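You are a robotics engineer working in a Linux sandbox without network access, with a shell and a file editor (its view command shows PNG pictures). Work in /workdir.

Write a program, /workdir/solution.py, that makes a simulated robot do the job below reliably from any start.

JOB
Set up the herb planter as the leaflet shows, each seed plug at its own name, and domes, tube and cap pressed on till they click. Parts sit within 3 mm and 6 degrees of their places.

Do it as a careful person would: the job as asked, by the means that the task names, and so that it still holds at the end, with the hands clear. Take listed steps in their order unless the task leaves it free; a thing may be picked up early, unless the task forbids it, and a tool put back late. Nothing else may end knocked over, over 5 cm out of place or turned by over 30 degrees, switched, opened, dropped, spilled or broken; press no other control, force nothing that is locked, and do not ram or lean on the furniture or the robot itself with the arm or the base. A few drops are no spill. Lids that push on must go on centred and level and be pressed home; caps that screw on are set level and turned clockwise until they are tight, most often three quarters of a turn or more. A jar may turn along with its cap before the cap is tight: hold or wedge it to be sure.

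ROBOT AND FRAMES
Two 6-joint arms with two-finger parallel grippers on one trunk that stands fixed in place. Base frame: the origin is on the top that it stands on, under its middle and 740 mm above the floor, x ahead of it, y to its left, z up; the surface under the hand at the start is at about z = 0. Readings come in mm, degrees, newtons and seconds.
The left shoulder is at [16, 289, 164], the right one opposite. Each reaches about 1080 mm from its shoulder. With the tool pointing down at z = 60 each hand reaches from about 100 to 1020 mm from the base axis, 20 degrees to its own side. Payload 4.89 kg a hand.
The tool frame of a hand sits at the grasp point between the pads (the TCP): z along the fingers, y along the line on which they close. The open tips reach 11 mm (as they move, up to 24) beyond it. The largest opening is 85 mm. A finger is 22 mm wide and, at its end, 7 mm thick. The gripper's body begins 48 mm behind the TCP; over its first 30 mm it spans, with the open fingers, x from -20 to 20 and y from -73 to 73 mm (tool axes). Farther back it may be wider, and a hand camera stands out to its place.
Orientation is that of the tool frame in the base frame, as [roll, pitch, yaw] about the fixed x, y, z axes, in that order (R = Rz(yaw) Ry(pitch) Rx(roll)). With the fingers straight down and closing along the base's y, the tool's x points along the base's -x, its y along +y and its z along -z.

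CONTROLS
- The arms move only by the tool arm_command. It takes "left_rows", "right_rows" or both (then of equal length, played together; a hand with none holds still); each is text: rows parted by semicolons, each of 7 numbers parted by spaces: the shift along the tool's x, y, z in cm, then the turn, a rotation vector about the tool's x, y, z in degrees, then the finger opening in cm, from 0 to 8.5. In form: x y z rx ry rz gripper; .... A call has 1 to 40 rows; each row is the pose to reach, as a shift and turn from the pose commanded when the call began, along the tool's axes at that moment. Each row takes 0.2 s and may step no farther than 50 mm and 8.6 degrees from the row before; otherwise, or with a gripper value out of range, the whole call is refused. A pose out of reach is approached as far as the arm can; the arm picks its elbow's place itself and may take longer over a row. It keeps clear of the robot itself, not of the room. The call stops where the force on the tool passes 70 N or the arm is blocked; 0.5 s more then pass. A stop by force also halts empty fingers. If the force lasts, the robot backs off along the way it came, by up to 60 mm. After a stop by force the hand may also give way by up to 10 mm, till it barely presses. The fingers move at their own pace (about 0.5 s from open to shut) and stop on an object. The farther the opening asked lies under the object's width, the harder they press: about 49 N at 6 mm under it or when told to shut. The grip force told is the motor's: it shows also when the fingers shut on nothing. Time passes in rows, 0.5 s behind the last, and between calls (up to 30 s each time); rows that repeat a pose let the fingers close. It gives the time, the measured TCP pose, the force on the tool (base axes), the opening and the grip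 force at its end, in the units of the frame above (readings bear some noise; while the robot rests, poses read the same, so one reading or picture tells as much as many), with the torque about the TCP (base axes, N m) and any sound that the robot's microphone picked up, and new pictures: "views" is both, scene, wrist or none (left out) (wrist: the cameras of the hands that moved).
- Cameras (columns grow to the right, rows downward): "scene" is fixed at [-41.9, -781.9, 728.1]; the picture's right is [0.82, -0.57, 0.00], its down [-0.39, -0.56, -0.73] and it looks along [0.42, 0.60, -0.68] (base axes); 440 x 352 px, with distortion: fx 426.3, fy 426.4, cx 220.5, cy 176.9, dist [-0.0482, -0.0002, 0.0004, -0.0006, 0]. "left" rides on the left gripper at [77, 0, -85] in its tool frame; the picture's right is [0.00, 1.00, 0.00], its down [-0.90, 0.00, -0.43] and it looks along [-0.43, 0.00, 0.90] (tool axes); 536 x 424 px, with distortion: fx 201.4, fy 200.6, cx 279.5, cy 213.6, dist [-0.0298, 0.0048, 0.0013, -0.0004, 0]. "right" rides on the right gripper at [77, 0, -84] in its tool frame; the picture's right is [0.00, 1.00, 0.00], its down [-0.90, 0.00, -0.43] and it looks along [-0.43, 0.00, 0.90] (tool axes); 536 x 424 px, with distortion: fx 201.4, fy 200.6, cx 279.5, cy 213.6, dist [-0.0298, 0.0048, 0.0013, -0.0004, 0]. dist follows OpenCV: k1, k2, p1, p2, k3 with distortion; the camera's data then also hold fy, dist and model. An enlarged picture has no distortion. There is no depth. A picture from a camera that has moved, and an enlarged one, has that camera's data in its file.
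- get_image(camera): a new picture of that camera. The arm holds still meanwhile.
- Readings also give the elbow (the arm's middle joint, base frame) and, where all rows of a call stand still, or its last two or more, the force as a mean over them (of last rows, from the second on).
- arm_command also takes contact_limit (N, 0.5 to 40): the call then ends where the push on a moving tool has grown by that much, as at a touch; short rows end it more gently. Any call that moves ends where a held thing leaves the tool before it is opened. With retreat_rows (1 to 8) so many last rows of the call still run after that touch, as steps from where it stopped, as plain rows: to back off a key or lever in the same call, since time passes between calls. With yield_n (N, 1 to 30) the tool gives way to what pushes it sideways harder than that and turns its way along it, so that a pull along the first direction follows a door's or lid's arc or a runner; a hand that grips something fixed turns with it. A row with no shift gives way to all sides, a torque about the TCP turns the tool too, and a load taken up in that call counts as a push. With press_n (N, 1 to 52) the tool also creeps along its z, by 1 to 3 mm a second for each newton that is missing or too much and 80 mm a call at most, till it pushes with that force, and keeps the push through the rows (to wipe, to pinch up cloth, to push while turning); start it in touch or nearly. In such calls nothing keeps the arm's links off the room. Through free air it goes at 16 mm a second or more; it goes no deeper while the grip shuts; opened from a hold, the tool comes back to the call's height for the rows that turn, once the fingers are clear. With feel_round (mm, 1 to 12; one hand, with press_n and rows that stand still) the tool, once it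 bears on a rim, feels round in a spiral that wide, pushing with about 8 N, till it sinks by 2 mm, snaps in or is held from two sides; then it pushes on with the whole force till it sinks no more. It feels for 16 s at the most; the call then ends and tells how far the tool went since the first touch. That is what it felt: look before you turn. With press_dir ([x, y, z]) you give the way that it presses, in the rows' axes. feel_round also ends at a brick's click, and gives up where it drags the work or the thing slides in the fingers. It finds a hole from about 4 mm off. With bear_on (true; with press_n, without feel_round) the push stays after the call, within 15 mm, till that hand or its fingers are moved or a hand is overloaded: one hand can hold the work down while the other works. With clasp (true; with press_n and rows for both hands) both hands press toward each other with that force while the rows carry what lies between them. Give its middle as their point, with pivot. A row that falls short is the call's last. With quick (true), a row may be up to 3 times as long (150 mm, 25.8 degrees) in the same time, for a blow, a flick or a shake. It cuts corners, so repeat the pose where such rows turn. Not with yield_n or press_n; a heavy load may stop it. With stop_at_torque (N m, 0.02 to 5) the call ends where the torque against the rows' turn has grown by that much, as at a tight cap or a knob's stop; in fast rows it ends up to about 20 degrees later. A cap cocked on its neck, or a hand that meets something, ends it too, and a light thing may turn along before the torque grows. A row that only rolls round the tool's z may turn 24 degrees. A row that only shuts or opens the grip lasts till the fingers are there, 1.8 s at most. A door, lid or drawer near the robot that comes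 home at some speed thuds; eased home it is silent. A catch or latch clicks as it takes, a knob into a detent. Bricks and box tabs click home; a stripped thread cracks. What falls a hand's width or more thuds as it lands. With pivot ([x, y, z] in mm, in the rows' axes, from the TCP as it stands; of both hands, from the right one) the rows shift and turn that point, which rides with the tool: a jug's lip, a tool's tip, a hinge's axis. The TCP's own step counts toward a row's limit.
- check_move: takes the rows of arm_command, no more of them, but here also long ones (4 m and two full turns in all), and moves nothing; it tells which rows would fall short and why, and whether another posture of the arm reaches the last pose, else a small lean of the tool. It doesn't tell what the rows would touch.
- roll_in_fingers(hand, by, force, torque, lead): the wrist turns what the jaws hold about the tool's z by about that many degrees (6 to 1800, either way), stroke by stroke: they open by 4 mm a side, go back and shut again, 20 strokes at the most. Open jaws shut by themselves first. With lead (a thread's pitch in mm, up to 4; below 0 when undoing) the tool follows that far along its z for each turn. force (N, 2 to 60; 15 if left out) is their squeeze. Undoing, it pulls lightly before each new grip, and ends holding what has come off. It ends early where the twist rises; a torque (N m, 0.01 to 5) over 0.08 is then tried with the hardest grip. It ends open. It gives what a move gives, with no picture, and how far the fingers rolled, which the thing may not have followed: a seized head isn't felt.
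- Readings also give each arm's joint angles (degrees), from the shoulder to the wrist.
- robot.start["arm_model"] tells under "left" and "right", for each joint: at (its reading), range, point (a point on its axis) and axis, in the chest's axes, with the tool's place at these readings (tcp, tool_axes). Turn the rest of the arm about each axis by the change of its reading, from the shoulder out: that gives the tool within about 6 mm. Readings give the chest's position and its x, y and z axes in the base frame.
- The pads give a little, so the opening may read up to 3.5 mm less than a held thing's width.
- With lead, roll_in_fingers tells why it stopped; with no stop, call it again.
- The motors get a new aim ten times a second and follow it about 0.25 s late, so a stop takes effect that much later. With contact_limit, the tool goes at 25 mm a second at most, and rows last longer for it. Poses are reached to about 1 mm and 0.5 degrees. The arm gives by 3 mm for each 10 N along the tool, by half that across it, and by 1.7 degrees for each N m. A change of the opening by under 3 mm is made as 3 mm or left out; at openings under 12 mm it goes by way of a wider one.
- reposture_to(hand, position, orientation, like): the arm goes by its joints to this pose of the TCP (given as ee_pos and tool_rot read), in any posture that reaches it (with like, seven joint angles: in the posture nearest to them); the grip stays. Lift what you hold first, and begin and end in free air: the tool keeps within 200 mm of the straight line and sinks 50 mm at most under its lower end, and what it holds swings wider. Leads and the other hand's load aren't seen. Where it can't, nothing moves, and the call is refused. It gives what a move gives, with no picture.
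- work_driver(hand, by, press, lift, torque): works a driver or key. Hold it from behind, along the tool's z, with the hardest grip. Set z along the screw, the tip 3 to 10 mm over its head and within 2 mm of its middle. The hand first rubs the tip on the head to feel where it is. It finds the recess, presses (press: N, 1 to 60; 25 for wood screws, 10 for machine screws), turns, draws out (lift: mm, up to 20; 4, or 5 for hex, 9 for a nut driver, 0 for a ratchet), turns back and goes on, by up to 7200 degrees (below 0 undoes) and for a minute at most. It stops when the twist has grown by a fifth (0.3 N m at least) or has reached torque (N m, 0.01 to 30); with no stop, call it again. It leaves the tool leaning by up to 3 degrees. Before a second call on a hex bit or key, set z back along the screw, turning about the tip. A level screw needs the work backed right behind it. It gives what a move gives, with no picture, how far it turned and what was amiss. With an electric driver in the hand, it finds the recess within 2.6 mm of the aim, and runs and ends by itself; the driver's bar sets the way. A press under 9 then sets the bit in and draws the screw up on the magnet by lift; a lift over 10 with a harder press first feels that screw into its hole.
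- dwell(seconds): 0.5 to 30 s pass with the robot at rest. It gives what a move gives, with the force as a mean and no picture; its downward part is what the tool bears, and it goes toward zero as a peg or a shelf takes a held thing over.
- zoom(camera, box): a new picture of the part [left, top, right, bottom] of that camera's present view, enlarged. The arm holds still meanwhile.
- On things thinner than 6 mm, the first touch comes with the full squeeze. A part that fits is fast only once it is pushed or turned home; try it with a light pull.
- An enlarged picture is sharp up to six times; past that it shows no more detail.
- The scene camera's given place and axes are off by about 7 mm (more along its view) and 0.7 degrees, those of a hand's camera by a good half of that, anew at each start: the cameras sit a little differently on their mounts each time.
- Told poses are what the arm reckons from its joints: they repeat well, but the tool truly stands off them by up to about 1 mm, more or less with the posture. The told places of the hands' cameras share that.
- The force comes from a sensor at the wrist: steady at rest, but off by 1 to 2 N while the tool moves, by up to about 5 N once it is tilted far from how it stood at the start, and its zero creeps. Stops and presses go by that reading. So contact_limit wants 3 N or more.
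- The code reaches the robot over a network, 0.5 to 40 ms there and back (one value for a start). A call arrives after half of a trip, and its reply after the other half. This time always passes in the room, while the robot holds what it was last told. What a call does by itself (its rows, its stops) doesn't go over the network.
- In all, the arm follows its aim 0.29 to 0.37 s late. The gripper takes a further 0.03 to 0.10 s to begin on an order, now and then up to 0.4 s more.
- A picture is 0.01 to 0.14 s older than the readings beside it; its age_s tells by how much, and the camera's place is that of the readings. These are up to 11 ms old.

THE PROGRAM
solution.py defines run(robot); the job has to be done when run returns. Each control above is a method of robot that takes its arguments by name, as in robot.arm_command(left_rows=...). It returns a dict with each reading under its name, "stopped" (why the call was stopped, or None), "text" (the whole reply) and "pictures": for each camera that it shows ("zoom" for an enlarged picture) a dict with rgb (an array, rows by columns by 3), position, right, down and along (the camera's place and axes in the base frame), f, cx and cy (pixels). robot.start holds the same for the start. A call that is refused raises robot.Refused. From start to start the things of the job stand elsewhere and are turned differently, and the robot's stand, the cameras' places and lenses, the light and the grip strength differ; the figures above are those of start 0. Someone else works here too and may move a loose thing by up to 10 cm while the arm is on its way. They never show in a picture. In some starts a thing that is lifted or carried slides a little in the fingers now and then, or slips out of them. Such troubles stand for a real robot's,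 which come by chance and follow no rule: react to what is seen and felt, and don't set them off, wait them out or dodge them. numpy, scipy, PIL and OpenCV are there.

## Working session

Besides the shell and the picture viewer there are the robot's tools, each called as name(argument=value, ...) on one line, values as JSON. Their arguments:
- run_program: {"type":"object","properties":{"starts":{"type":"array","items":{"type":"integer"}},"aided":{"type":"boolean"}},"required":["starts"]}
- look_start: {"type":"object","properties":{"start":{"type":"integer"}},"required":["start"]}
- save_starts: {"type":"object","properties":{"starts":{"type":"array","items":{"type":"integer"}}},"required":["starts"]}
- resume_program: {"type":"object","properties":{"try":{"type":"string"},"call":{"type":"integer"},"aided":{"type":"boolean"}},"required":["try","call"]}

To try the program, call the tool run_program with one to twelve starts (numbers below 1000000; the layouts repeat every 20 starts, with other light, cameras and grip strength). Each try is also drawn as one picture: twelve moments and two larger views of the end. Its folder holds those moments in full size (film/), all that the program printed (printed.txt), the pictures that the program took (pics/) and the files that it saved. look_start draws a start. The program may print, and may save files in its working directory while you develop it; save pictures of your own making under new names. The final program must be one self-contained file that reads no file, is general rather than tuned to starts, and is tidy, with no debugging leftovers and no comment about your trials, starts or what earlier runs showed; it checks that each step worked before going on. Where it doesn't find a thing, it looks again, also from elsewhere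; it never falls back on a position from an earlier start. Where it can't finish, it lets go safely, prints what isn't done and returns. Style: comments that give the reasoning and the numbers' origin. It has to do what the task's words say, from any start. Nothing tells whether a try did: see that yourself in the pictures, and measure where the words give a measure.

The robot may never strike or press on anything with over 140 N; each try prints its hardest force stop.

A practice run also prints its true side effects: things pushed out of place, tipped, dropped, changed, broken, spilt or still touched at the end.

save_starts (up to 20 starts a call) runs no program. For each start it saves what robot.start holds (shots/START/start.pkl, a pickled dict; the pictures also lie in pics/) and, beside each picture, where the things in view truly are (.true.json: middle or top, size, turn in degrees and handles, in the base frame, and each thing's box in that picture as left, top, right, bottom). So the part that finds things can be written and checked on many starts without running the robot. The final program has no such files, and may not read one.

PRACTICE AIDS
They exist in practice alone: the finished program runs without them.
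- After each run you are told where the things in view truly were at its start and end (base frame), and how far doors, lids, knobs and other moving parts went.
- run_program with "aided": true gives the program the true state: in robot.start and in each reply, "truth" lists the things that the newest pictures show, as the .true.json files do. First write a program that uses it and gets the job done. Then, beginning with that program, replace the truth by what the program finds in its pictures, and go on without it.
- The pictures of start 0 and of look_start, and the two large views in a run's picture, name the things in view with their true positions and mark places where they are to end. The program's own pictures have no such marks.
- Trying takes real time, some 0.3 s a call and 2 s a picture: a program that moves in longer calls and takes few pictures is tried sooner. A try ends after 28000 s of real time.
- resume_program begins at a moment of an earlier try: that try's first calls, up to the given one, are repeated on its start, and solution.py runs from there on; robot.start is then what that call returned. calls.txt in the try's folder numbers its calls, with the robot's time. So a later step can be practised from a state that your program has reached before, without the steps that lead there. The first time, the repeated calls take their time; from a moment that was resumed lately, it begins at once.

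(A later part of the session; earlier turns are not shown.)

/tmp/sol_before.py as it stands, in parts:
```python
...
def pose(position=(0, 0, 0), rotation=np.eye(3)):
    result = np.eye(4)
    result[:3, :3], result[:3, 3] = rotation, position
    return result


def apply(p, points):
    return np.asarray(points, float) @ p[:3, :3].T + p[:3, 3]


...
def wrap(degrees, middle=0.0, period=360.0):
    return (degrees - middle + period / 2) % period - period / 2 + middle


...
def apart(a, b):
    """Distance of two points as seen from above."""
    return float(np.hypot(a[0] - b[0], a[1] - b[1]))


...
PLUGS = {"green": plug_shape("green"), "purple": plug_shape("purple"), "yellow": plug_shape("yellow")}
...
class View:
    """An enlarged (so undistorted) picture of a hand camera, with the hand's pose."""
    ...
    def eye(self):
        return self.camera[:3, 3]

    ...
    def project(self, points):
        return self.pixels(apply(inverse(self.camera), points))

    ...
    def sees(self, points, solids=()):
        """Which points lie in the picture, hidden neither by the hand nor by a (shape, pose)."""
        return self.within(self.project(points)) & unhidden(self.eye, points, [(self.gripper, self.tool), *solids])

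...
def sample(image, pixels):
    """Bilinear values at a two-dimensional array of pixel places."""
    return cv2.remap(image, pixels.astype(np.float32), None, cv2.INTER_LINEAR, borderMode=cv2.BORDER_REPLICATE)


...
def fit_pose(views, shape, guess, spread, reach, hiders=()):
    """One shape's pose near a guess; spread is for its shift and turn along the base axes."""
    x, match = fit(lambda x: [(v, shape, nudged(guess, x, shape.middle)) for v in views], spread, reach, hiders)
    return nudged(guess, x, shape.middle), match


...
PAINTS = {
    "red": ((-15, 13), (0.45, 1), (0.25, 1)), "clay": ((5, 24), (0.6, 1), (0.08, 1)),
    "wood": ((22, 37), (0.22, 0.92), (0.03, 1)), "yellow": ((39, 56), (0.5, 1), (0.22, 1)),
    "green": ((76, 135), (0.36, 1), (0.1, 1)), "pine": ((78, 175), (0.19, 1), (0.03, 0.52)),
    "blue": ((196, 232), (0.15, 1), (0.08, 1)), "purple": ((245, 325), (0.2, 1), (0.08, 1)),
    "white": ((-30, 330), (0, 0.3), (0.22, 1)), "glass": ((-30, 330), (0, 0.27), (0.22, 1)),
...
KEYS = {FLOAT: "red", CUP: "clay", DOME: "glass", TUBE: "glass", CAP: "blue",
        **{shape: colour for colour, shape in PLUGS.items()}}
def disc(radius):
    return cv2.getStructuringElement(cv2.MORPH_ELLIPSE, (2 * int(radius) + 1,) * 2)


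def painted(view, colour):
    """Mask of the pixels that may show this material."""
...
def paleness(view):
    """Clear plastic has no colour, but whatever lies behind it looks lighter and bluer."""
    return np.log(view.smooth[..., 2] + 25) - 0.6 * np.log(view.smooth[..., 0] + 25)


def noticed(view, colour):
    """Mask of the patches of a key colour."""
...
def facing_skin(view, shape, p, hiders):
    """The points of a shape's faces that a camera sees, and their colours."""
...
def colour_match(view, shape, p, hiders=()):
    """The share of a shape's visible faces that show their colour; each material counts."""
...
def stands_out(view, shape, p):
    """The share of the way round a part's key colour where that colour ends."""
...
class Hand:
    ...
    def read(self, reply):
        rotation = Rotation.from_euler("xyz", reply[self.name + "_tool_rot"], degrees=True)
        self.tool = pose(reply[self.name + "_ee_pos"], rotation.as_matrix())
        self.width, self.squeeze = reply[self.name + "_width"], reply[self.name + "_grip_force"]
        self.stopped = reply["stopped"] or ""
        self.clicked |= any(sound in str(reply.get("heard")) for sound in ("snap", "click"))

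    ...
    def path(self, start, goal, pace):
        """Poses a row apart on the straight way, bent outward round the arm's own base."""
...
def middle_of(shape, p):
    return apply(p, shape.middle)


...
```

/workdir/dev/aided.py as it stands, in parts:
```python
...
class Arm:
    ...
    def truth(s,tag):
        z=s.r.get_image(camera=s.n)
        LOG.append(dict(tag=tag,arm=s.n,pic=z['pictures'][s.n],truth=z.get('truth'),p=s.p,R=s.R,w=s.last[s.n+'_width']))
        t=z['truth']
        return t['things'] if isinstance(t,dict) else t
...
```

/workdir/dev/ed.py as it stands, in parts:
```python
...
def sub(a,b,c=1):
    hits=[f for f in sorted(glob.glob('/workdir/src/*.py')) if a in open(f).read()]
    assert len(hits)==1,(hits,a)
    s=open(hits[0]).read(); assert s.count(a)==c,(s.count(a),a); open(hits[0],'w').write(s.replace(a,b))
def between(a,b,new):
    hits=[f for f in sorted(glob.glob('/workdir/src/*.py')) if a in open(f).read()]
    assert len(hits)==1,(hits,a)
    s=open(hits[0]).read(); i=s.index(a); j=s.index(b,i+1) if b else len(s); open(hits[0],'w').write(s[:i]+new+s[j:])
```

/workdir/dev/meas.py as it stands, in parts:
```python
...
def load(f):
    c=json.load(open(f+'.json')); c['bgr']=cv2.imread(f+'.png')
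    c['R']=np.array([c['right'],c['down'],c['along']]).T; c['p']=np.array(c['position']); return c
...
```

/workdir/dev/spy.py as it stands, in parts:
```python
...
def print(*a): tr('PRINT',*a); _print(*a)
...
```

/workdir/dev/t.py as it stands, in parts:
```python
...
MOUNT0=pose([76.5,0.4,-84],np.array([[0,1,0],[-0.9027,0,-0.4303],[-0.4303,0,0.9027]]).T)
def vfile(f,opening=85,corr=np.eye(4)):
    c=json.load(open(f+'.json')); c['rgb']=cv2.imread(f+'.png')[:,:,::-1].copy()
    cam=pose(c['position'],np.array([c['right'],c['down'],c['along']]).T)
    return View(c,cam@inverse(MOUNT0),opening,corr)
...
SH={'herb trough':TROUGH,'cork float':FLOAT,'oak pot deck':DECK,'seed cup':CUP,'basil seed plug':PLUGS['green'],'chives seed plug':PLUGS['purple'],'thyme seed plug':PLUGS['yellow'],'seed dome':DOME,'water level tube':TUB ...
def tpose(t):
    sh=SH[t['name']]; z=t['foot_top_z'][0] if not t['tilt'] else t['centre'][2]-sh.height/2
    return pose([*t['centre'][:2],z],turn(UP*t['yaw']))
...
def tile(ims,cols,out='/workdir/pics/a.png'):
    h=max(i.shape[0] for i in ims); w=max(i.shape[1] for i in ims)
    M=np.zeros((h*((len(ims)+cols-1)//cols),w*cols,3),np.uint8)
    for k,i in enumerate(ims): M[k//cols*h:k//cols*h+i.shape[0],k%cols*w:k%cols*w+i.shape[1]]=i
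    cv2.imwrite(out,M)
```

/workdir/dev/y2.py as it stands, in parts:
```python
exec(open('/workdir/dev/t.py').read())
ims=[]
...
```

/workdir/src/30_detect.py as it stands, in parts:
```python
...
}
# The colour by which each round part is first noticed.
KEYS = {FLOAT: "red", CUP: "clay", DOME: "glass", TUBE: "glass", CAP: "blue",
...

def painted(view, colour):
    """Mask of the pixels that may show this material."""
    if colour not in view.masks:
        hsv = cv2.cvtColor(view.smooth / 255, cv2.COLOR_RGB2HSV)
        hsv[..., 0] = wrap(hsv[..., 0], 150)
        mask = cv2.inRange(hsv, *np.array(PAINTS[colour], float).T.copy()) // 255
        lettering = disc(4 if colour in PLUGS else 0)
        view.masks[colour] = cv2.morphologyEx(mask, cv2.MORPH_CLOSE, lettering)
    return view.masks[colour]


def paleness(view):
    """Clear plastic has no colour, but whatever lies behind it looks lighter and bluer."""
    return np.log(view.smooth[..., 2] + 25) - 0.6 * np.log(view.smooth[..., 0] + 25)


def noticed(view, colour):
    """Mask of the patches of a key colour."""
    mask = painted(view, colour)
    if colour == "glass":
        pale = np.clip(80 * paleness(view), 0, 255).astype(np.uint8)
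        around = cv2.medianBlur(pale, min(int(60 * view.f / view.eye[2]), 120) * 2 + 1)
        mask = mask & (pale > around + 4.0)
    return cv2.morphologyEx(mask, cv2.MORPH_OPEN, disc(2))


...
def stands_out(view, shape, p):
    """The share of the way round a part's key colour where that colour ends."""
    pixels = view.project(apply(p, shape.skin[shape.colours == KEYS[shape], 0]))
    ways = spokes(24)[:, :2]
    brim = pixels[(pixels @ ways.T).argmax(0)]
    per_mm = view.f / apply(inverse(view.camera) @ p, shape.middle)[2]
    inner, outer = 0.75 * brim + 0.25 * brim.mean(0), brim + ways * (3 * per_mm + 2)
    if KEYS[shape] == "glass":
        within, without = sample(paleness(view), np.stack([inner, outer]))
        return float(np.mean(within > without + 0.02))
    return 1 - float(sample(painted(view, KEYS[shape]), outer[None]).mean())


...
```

View /workdir/pics/a.png

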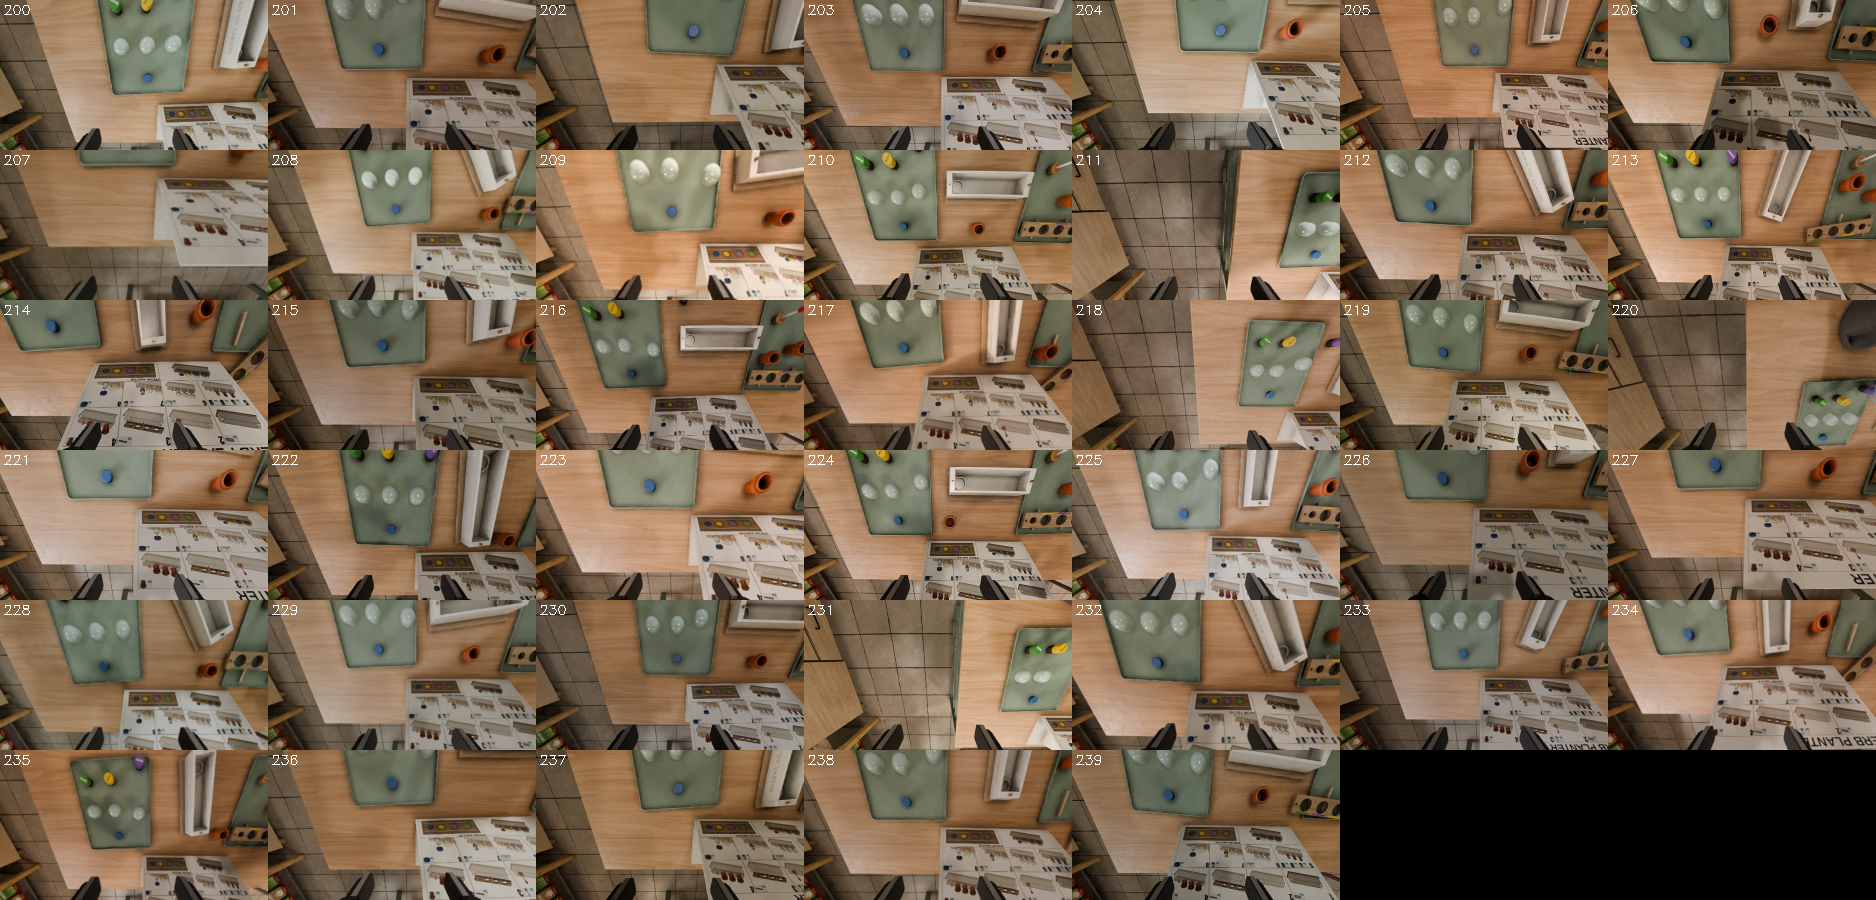

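```bash
cd /workdir && cat lay.py | head -20; ls runs | tr '\n' ' '; python -c "import matplotlib; print(matplotlib.__version__)"; cat dev/gather.py | head -40; cat src/*find*.py | head -5; ls src; cat dev/ed.py
```

```text
import json,pickle,glob
def truth(s):
    T={}
    for c in ['scene','left','right']:
        for t in json.load(open(f'shots/{s}/pics/000_{c}.true.json'))['things']:
            if 'size' in t: T[(t['name'],tuple(t['centre']))]=t
    return sorted(T.values(),key=lambda t:t['name'])
if __name__=='__main__':
  for s in range(20):
    d=pickle.load(open(f'shots/{s}/start.pkl','rb'))
    print('==',s,d['left_ee_pos'],d['right_ee_pos'],d['pictures']['scene']['position'],d['pictures']['left']['f'],d['pictures']['left']['rgb'].shape, d['chest position'])
    print('; '.join(f"{t['name'].replace('herb planter ','').replace('seed ','').replace('water level ','')} {[int(x) for x in t['centre'][:2]]} {t.get('yaw')}"+(f" tilt{t['tilt']}" if t.get('tilt') else '')+(' T' if t['foot_top_z'][0]==0 else '') for t in truth(s)))
002_start1 003_start0 004_start0 005_start7 006_start7 007_start7 008_start7 009_start7 010_start0 010_start1 010_start14 010_start18 010_start2 010_start4 011_start20 011_start23 012_start20 012_start40 013_start4 014_start0 014_start18 014_start4 014_start7 015_start0 015_start1 015_start10 015_start11 015_start12 015_start18 015_start2 015_start3 015_start5 015_start6 015_start8 015_start9 016_start11 016_start13 016_start14 016_start15 016_start16 016_start17 016_start19 016_start2 017_start11 017_start13 017_start14 017_start17 017_start19 017_start2 018_start1 018_start10 018_start14 018_start18 018_start4 018_start7 019_start12 019_start18 019_start3 019_start7 020_start12 020_start18 020_start3 020_start7 021_start100 021_start101 021_start102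 021_start103 021_start104 021_start105 021_start106 021_start107 021_start108 021_start109 022_start2 022_start6 023_start110 023_start111 023_start112 023_start113 023_start114 023_start115 023_start116 023_start117 023_start118 023_start119 023_start127 024_start120 024_start121 024_start122 024_start123 024_start124 024_start125 024_start126 024_start128 024_start129 import pickle
LOG=[]
class Spy:
    def __init__(s,r): s.r=r; s.start=r.start
    def __getattr__(s,n):
        f=getattr(s.r,n)
        def g(**k):
            s.last=f(**k); return s.last
        return g
def run(robot):
    robot=Spy(robot)
    H={n:Hand(robot,n) for n in('left','right')}
    def look(h,P,half,tag):
        h.look(P,half); z=robot.last
        LOG.append(dict(tag=tag,arm=h.name,pic=z['pictures']['zoom'],truth=z.get('truth'),p=h.tool[:3,3],R=h.tool[:3,:3],w=h.width)); return z['truth']
    try:
        for h in H.values(): h.rise(HIGH)
        H['right'].move(pose([400,-620,HIGH],facing(0)))
        for h in H.values():
            for x,y in ((400,210),(400,-90)) if h.side>0 else ((370,-410),(400,-90)):
                h.move(pose([x,y,380],facing(0))); T=look(h,[x+10,y,0],370,'survey')
            t=[t for t in T if t['name']=='herb trough'][0]; c=np.array([*t['centre'][:2],70])
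            az=heading(c-h.base)
            for yaw,z,dx,dy in ((0,200,0,0),(-120,200,0,0),(-120,330,0,0),(0,330,0,60),(120,330,0,0),(120,200,0,0)):
                R=facing(az+yaw)
                h.move(pose([*(c-R@[50+dx,dy,0])[:2],z],R)); look(h,c,170,'calib')
            h.rise(HIGH); h.move(pose([400,620*h.side,HIGH],facing(0)))
    except Setback as e: print(e)
    finally: pickle.dump(LOG,open('log.pkl','wb'))
00_head.py
10_shapes.py
20_vision.py
30_detect.py
40_hand.py
50_scene.py
60_job.py
import glob
def sub(a,b,c=1):
    hits=[f for f in sorted(glob.glob('/workdir/src/*.py')) if a in open(f).read()]
    assert len(hits)==1,(hits,a)
    s=open(hits[0]).read(); assert s.count(a)==c,(s.count(a),a); open(hits[0],'w').write(s.replace(a,b))
def between(a,b,new):
    hits=[f for f in sorted(glob.glob('/workdir/src/*.py')) if a in open(f).read()]
    assert len(hits)==1,(hits,a)
    s=open(hits[0]).read(); i=s.index(a); j=s.index(b,i+1) if b else len(s); open(hits[0],'w').write(s[:i]+new+s[j:])Traceback (most recent call last):
  File "<string>", line 1, in <module>
    import matplotlib; print(matplotlib.__version__)
    ^^^^^^^^^^^^^^^^^
ModuleNotFoundError: No module named 'matplotlib'
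cat: 'src/*find*.py': No such file or directory
```

```bash
cd /workdir && cat > dev/y3.py <<'EOF'
# colour samples of the loose parts at their layout places, over all runs and saved starts
exec(open('/workdir/dev/t.py').read())
sys.path.insert(0,'/workdir'); from lay import truth
import os
from multiprocessing import Pool
cv2.setNumThreads(1)
def vstart(s,n):
    d=pickle.load(open(f'shots/{s}/start.pkl','rb')); c=dict(d['pictures'][n])
    K=np.array([[c['f'],0,c['cx']],[0,c['fy'],c['cy']],[0,0,1]]); K2=K.copy(); K2[1,1]=K[0,0]
    c['rgb']=cv2.undistort(c['rgb'],K,np.array(c['dist'],float),None,K2)
    cam=pose(c['position'],np.array([c['right'],c['down'],c['along']]).T)
    return View(c,cam@inverse(MOUNT0) if n!='scene' else pose([0,0,5000]),85,np.eye(4))
def one(job):
    s,d=job; out=f'/tmp/col/{s}.pkl'
    if os.path.exists(out): return
    T=[(SH[t['name']],tpose(t),t['name']) for t in truth(s%20) if t['name'] in SH]; R=[]
    if d:
        fs=sorted(glob.glob(d+'/pics/*zoom*.png'))[:20]; V=[(f[:-4],vfile(f[:-4])) for f in fs]; V=[(f,v) for f,v in V if v.eye[2]>435]
    else: V=[(n,vstart(s,n)) for n in('left','right','scene')]
    for f,v in V:
        for sh,p,name in T:
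            hid=[(a,b) for a,b,_ in T if b is not p and apart(b[:3,3],p[:3,3])<200]
            if v.sees(apply(p,sh.skin[::3,0]),hid).mean()<0.85: continue
            q,m=fit_pose([v],sh,p,[5,5,0,0,0,0],14,hid)
            if m<0.3: continue
            P,C=facing_skin(v,sh,q,hid); k=v.sees(P)
            if k.sum()>3: R.append(dict(s=s,f=f,name=name,p=q,m=m,C=C[k],rgb=sample(v.smooth,v.project(P[k])[None])[0],cm=colour_match(v,sh,q,hid),so=stands_out(v,sh,q) if sh in KEYS else 1))
    pickle.dump(R,open(out,'wb'))
if __name__=='__main__':
    os.makedirs('/tmp/col',exist_ok=True)
    J={int(x.split('/')[1]):None for x in glob.glob('shots/*')}
    for d in sorted(glob.glob('runs/*')):
        if int(d[5:8])>=14 and len(glob.glob(d+'/pics/*zoom*.png'))>20: J[int(d.split('start')[1])]=d
    Pool(2).map(one,sorted(J.items()),1)
EOF
time OMP_NUM_THREADS=1 OPENBLAS_NUM_THREADS=1 python dev/y3.py
cat > dev/y4.py <<'EOF'
exec(open('/workdir/dev/t.py').read())
R=[r for f in glob.glob('/tmp/col/*.pkl') for r in pickle.load(open(f,'rb')) if r['f']!='scene']
for name in SH:
    r=sorted([x for x in R if x['name']==name],key=lambda x:x['cm']); print(name,len(r),len({x['s'] for x in r}),'median %.2f'%r[len(r)//2]['cm'],[(x['s'],round(x['cm'],2),round(x['m'],2)) for x in r[:8]])
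ims=[]
for c in PAINTS:
    A=[x['rgb'][x['C']==c] for x in R if x['m']>0.4]; A=np.concatenate(A)
    if not len(A): continue
    h=cv2.cvtColor(A[None]/255,cv2.COLOR_RGB2HSV)[0]; (h0,h1),(s0,s1),(v0,v1)=PAINTS[c]; hm=(h0+h1)/2; hw=min(h1-h0+40,360)
    im=np.zeros((250,500,3),np.uint8)
    for k,(y,a,b) in enumerate((((wrap(h[:,0],hm)-hm)/hw+.5,(h0-hm)/hw+.5,(h1-hm)/hw+.5),(h[:,1],s0,s1))):
        im[np.clip((1-y)*249,0,249).astype(int),(h[:,2]*245).astype(int)+250*k]=200
        cv2.rectangle(im,(int(v0*245)+250*k,int((1-a)*249)),(int(v1*245)+250*k,int((1-b)*249)),(0,0,255))
    cv2.putText(im,c,(3,14),0,0.5,(0,255,255),1); ims.append(im)
tile(ims,3)
EOF
python dev/y4.py
```

```text
herb trough 202 52 median 0.99 [(0, 0.76, 0.65), (100, 0.76, 0.53), (0, 0.77, 0.63), (0, 0.78, 0.65), (210, 0.78, 0.47), (117, 0.78, 0.42), (9, 0.8, 0.65), (100, 0.81, 0.53)]
cork float 224 49 median 0.94 [(16, 0.75, 0.65), (101, 0.76, 0.68), (16, 0.76, 0.57), (120, 0.78, 0.72), (12, 0.78, 0.65), (129, 0.8, 0.54), (12, 0.8, 0.63), (129, 0.81, 0.54)]
oak pot deck 228 82 median 0.83 [(104, 0.68, 0.4), (104, 0.71, 0.45), (104, 0.72, 0.44), (104, 0.73, 0.37), (16, 0.79, 0.44), (16, 0.79, 0.45), (8, 0.81, 0.49), (214, 0.81, 0.55)]
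seed cup 670 85 median 0.99 [(104, 0.35, 0.48), (104, 0.37, 0.49), (0, 0.54, 0.47), (104, 0.56, 0.35), (123, 0.61, 0.48), (0, 0.65, 0.55), (4, 0.65, 0.54), (123, 0.66, 0.54)]
basil seed plug 51 51 median 1.00 [(218, 0.83, 0.54), (220, 0.96, 0.55), (231, 0.97, 0.62), (124, 1.0, 0.64), (120, 1.0, 0.54), (211, 1.0, 0.69), (11, 1.0, 0.69), (122, 1.0, 0.63)]
chives seed plug 182 46 median 1.00 [(1, 0.44, 0.32), (126, 0.59, 0.69), (4, 0.83, 0.65), (113, 0.86, 0.69), (11, 0.89, 0.78), (17, 0.9, 0.76), (104, 0.92, 0.64), (5, 0.93, 0.53)]
thyme seed plug 122 51 median 1.00 [(126, 0.0, 0.58), (218, 0.74, 0.65), (10, 0.85, 0.71), (10, 0.86, 0.71), (231, 0.86, 0.66), (113, 0.87, 0.8), (220, 0.88, 0.66), (113, 0.9, 0.79)]
seed dome 454 72 median 1.00 [(104, 0.76, 0.52), (111, 0.79, 0.34), (111, 0.8, 0.48), (222, 0.83, 0.32), (104, 0.84, 0.64), (111, 0.87, 0.32), (104, 0.88, 0.53), (11, 0.9, 0.64)]
water level tube 95 44 median 0.97 [(100, 0.75, 0.47), (4, 0.8, 0.5), (0, 0.83, 0.49), (117, 0.85, 0.39), (104, 0.85, 0.33), (18, 0.86, 0.58), (120, 0.87, 0.42), (10, 0.89, 0.47)]
filler cap 242 89 median 0.94 [(104, 0.24, 0.56), (222, 0.74, 0.43), (104, 0.74, 0.66), (16, 0.75, 0.7), (208, 0.77, 0.57), (16, 0.77, 0.55), (120, 0.78, 0.65), (121, 0.8, 0.55)]
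real	1m12.327s
user	2m15.249s
sys	0m3.778s
```

View /workdir/pics/a.png

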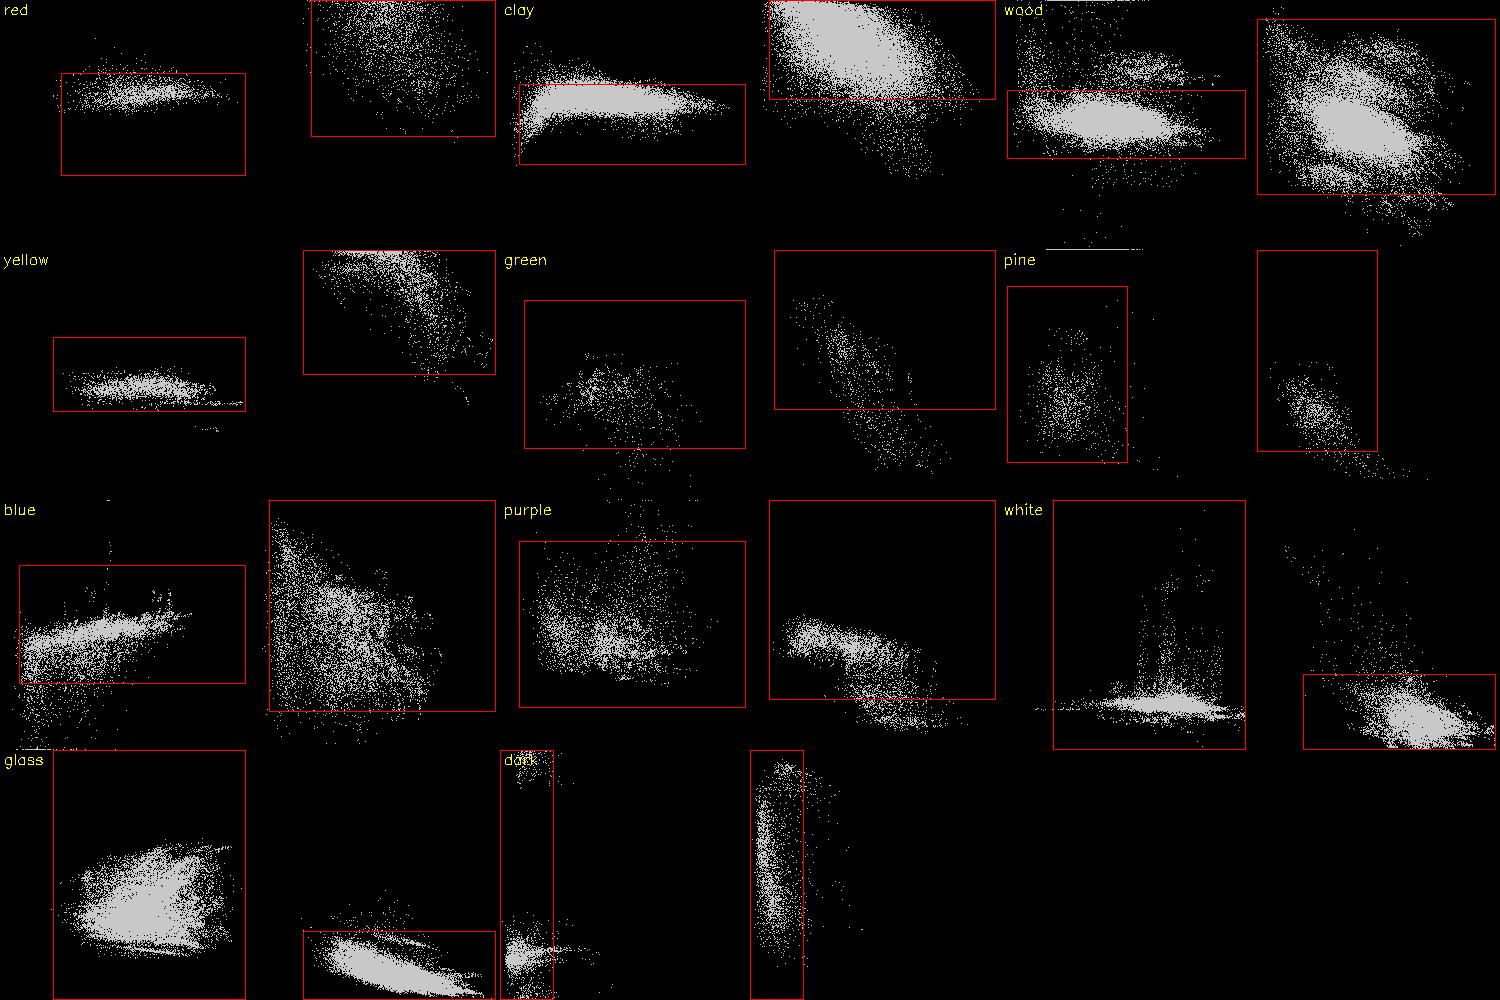

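```bash
cd /workdir && cat > dev/y5.py <<'EOF'
exec(open('/workdir/dev/y3.py').read().split('def one')[0])
R=[r for f in glob.glob('/tmp/col/*.pkl') for r in pickle.load(open(f,'rb')) if r['m']>0.4]
R.sort(key=lambda r:r['cm']*r['so']); ims=[]
for x in R[:40]:
    v=vfile(x['f']) if '/' in x['f'] else vstart(x['s'],x['f']); sh=SH[x['name']]; p=x['p']
    u=v.project(middle_of(sh,p)); s=v.f/apply(inverse(v.camera),middle_of(sh,p))[2]; r=int(max(70,sh.reach)*s)
    pad=lambda a: cv2.copyMakeBorder(a,r,r,r,r,cv2.BORDER_CONSTANT)[int(u[1]):int(u[1])+2*r,int(u[0]):int(u[0])+2*r]
    im=cv2.resize(pad(v.rgb[:,:,::-1]),(200,200),interpolation=cv2.INTER_CUBIC)
    cv2.putText(im,'%d %s c%.2f s%.2f'%(x['s'],x['f'].split('/')[-1][:3],x['cm'],x['so']),(3,14),0,0.45,(255,255,255),1); ims.append(im)
    k=x['C']==KEYS.get(sh,'wood')
    if k.any(): print(x['s'],x['name'],x['f'][-8:],np.median(cv2.cvtColor(x['rgb'][k][None]/255,cv2.COLOR_RGB2HSV)[0],0),'pic V',np.percentile(v.smooth.max(2),[50,90])/255)
tile(ims,8)
EOF
python dev/y5.py
```

```text
126 thyme seed plug 028_zoom [34.81  0.41  0.88] pic V [0.66 0.77]
104 filler cap 006_zoom [213.88   0.13   0.29] pic V [0.46 0.64]
200 basil seed plug scene [95.63  0.45  0.24] pic V [0.52 0.72]
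200 thyme seed plug scene [47.6   0.68  0.38] pic V [0.52 0.72]
200 chives seed plug scene [262.36   0.36   0.26] pic V [0.52 0.72]
213 filler cap scene [200.94   0.11   0.52] pic V [0.52 0.72]
218 chives seed plug scene [300.01   0.28   0.54] pic V [0.53 0.75]
104 seed cup 028_zoom [24.48  0.88  0.38] pic V [0.45 0.6 ]
104 seed cup 049_zoom [24.33  0.89  0.35] pic V [0.43 0.57]
228 cork float scene [15.19  0.59  0.4 ] pic V [0.41 0.6 ]
214 filler cap scene [197.02   0.17   0.43] pic V [0.38 0.56]
0 seed dome 028_zoom [143.53   0.13   0.41] pic V [0.45 0.63]
0 seed dome 049_zoom [142.7    0.13   0.4 ] pic V [0.44 0.62]
208 cork float scene [16.46  0.55  0.47] pic V [0.53 0.71]
214 cork float scene [15.92  0.62  0.43] pic V [0.38 0.56]
224 cork float scene [13.9   0.56  0.41] pic V [0.44 0.63]
204 seed cup scene [22.22  0.6   0.39] pic V [0.48 0.74]
227 cork float scene [19.07  0.55  0.38] pic V [0.48 0.66]
234 thyme seed plug scene [45.04  0.67  0.65] pic V [0.51 0.73]
0 seed cup 051_zoom [17.44  0.61  0.55] pic V [0.5 0.7]
221 cork float scene [13.41  0.55  0.59] pic V [0.56 0.71]
0 seed dome 028_zoom [149.77   0.13   0.43] pic V [0.45 0.63]
0 seed dome 049_zoom [149.83   0.13   0.42] pic V [0.44 0.62]
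215 cork float scene [14.29  0.69  0.43] pic V [0.44 0.58]
207 filler cap scene [203.07   0.42   0.42] pic V [0.55 0.75]
126 chives seed plug 028_zoom [297.86   0.25   0.63] pic V [0.66 0.77]
213 chives seed plug scene [286.63   0.21   0.43] pic V [0.52 0.72]
205 cork float scene [13.64  0.7   0.38] pic V [0.42 0.54]
123 seed cup 064_zoom [18.32  0.79  0.47] pic V [0.46 0.71]
231 thyme seed plug right [44.23  0.81  0.8 ] pic V [0.51 0.79]
237 cork float scene [14.64  0.7   0.48] pic V [0.52 0.73]
216 seed cup scene [21.39  0.89  0.24] pic V [0.39 0.59]
211 seed cup scene [21.3   0.87  0.33] pic V [0.47 0.68]
121 seed cup 034_zoom [23.52  0.87  0.46] pic V [0.47 0.64]
100 seed cup 049_zoom [20.37  0.89  0.47] pic V [0.63 0.77]
234 chives seed plug scene [288.74   0.31   0.47] pic V [0.51 0.73]
220 seed cup scene [20.61  0.82  0.29] pic V [0.5  0.66]
104 seed dome 006_zoom [41.61  0.24  0.59] pic V [0.46 0.64]
121 seed cup 061_zoom [23.55  0.87  0.47] pic V [0.48 0.65]
218 cork float scene [13.98  0.55  0.55] pic V [0.53 0.75]
```

View /workdir/pics/a.png

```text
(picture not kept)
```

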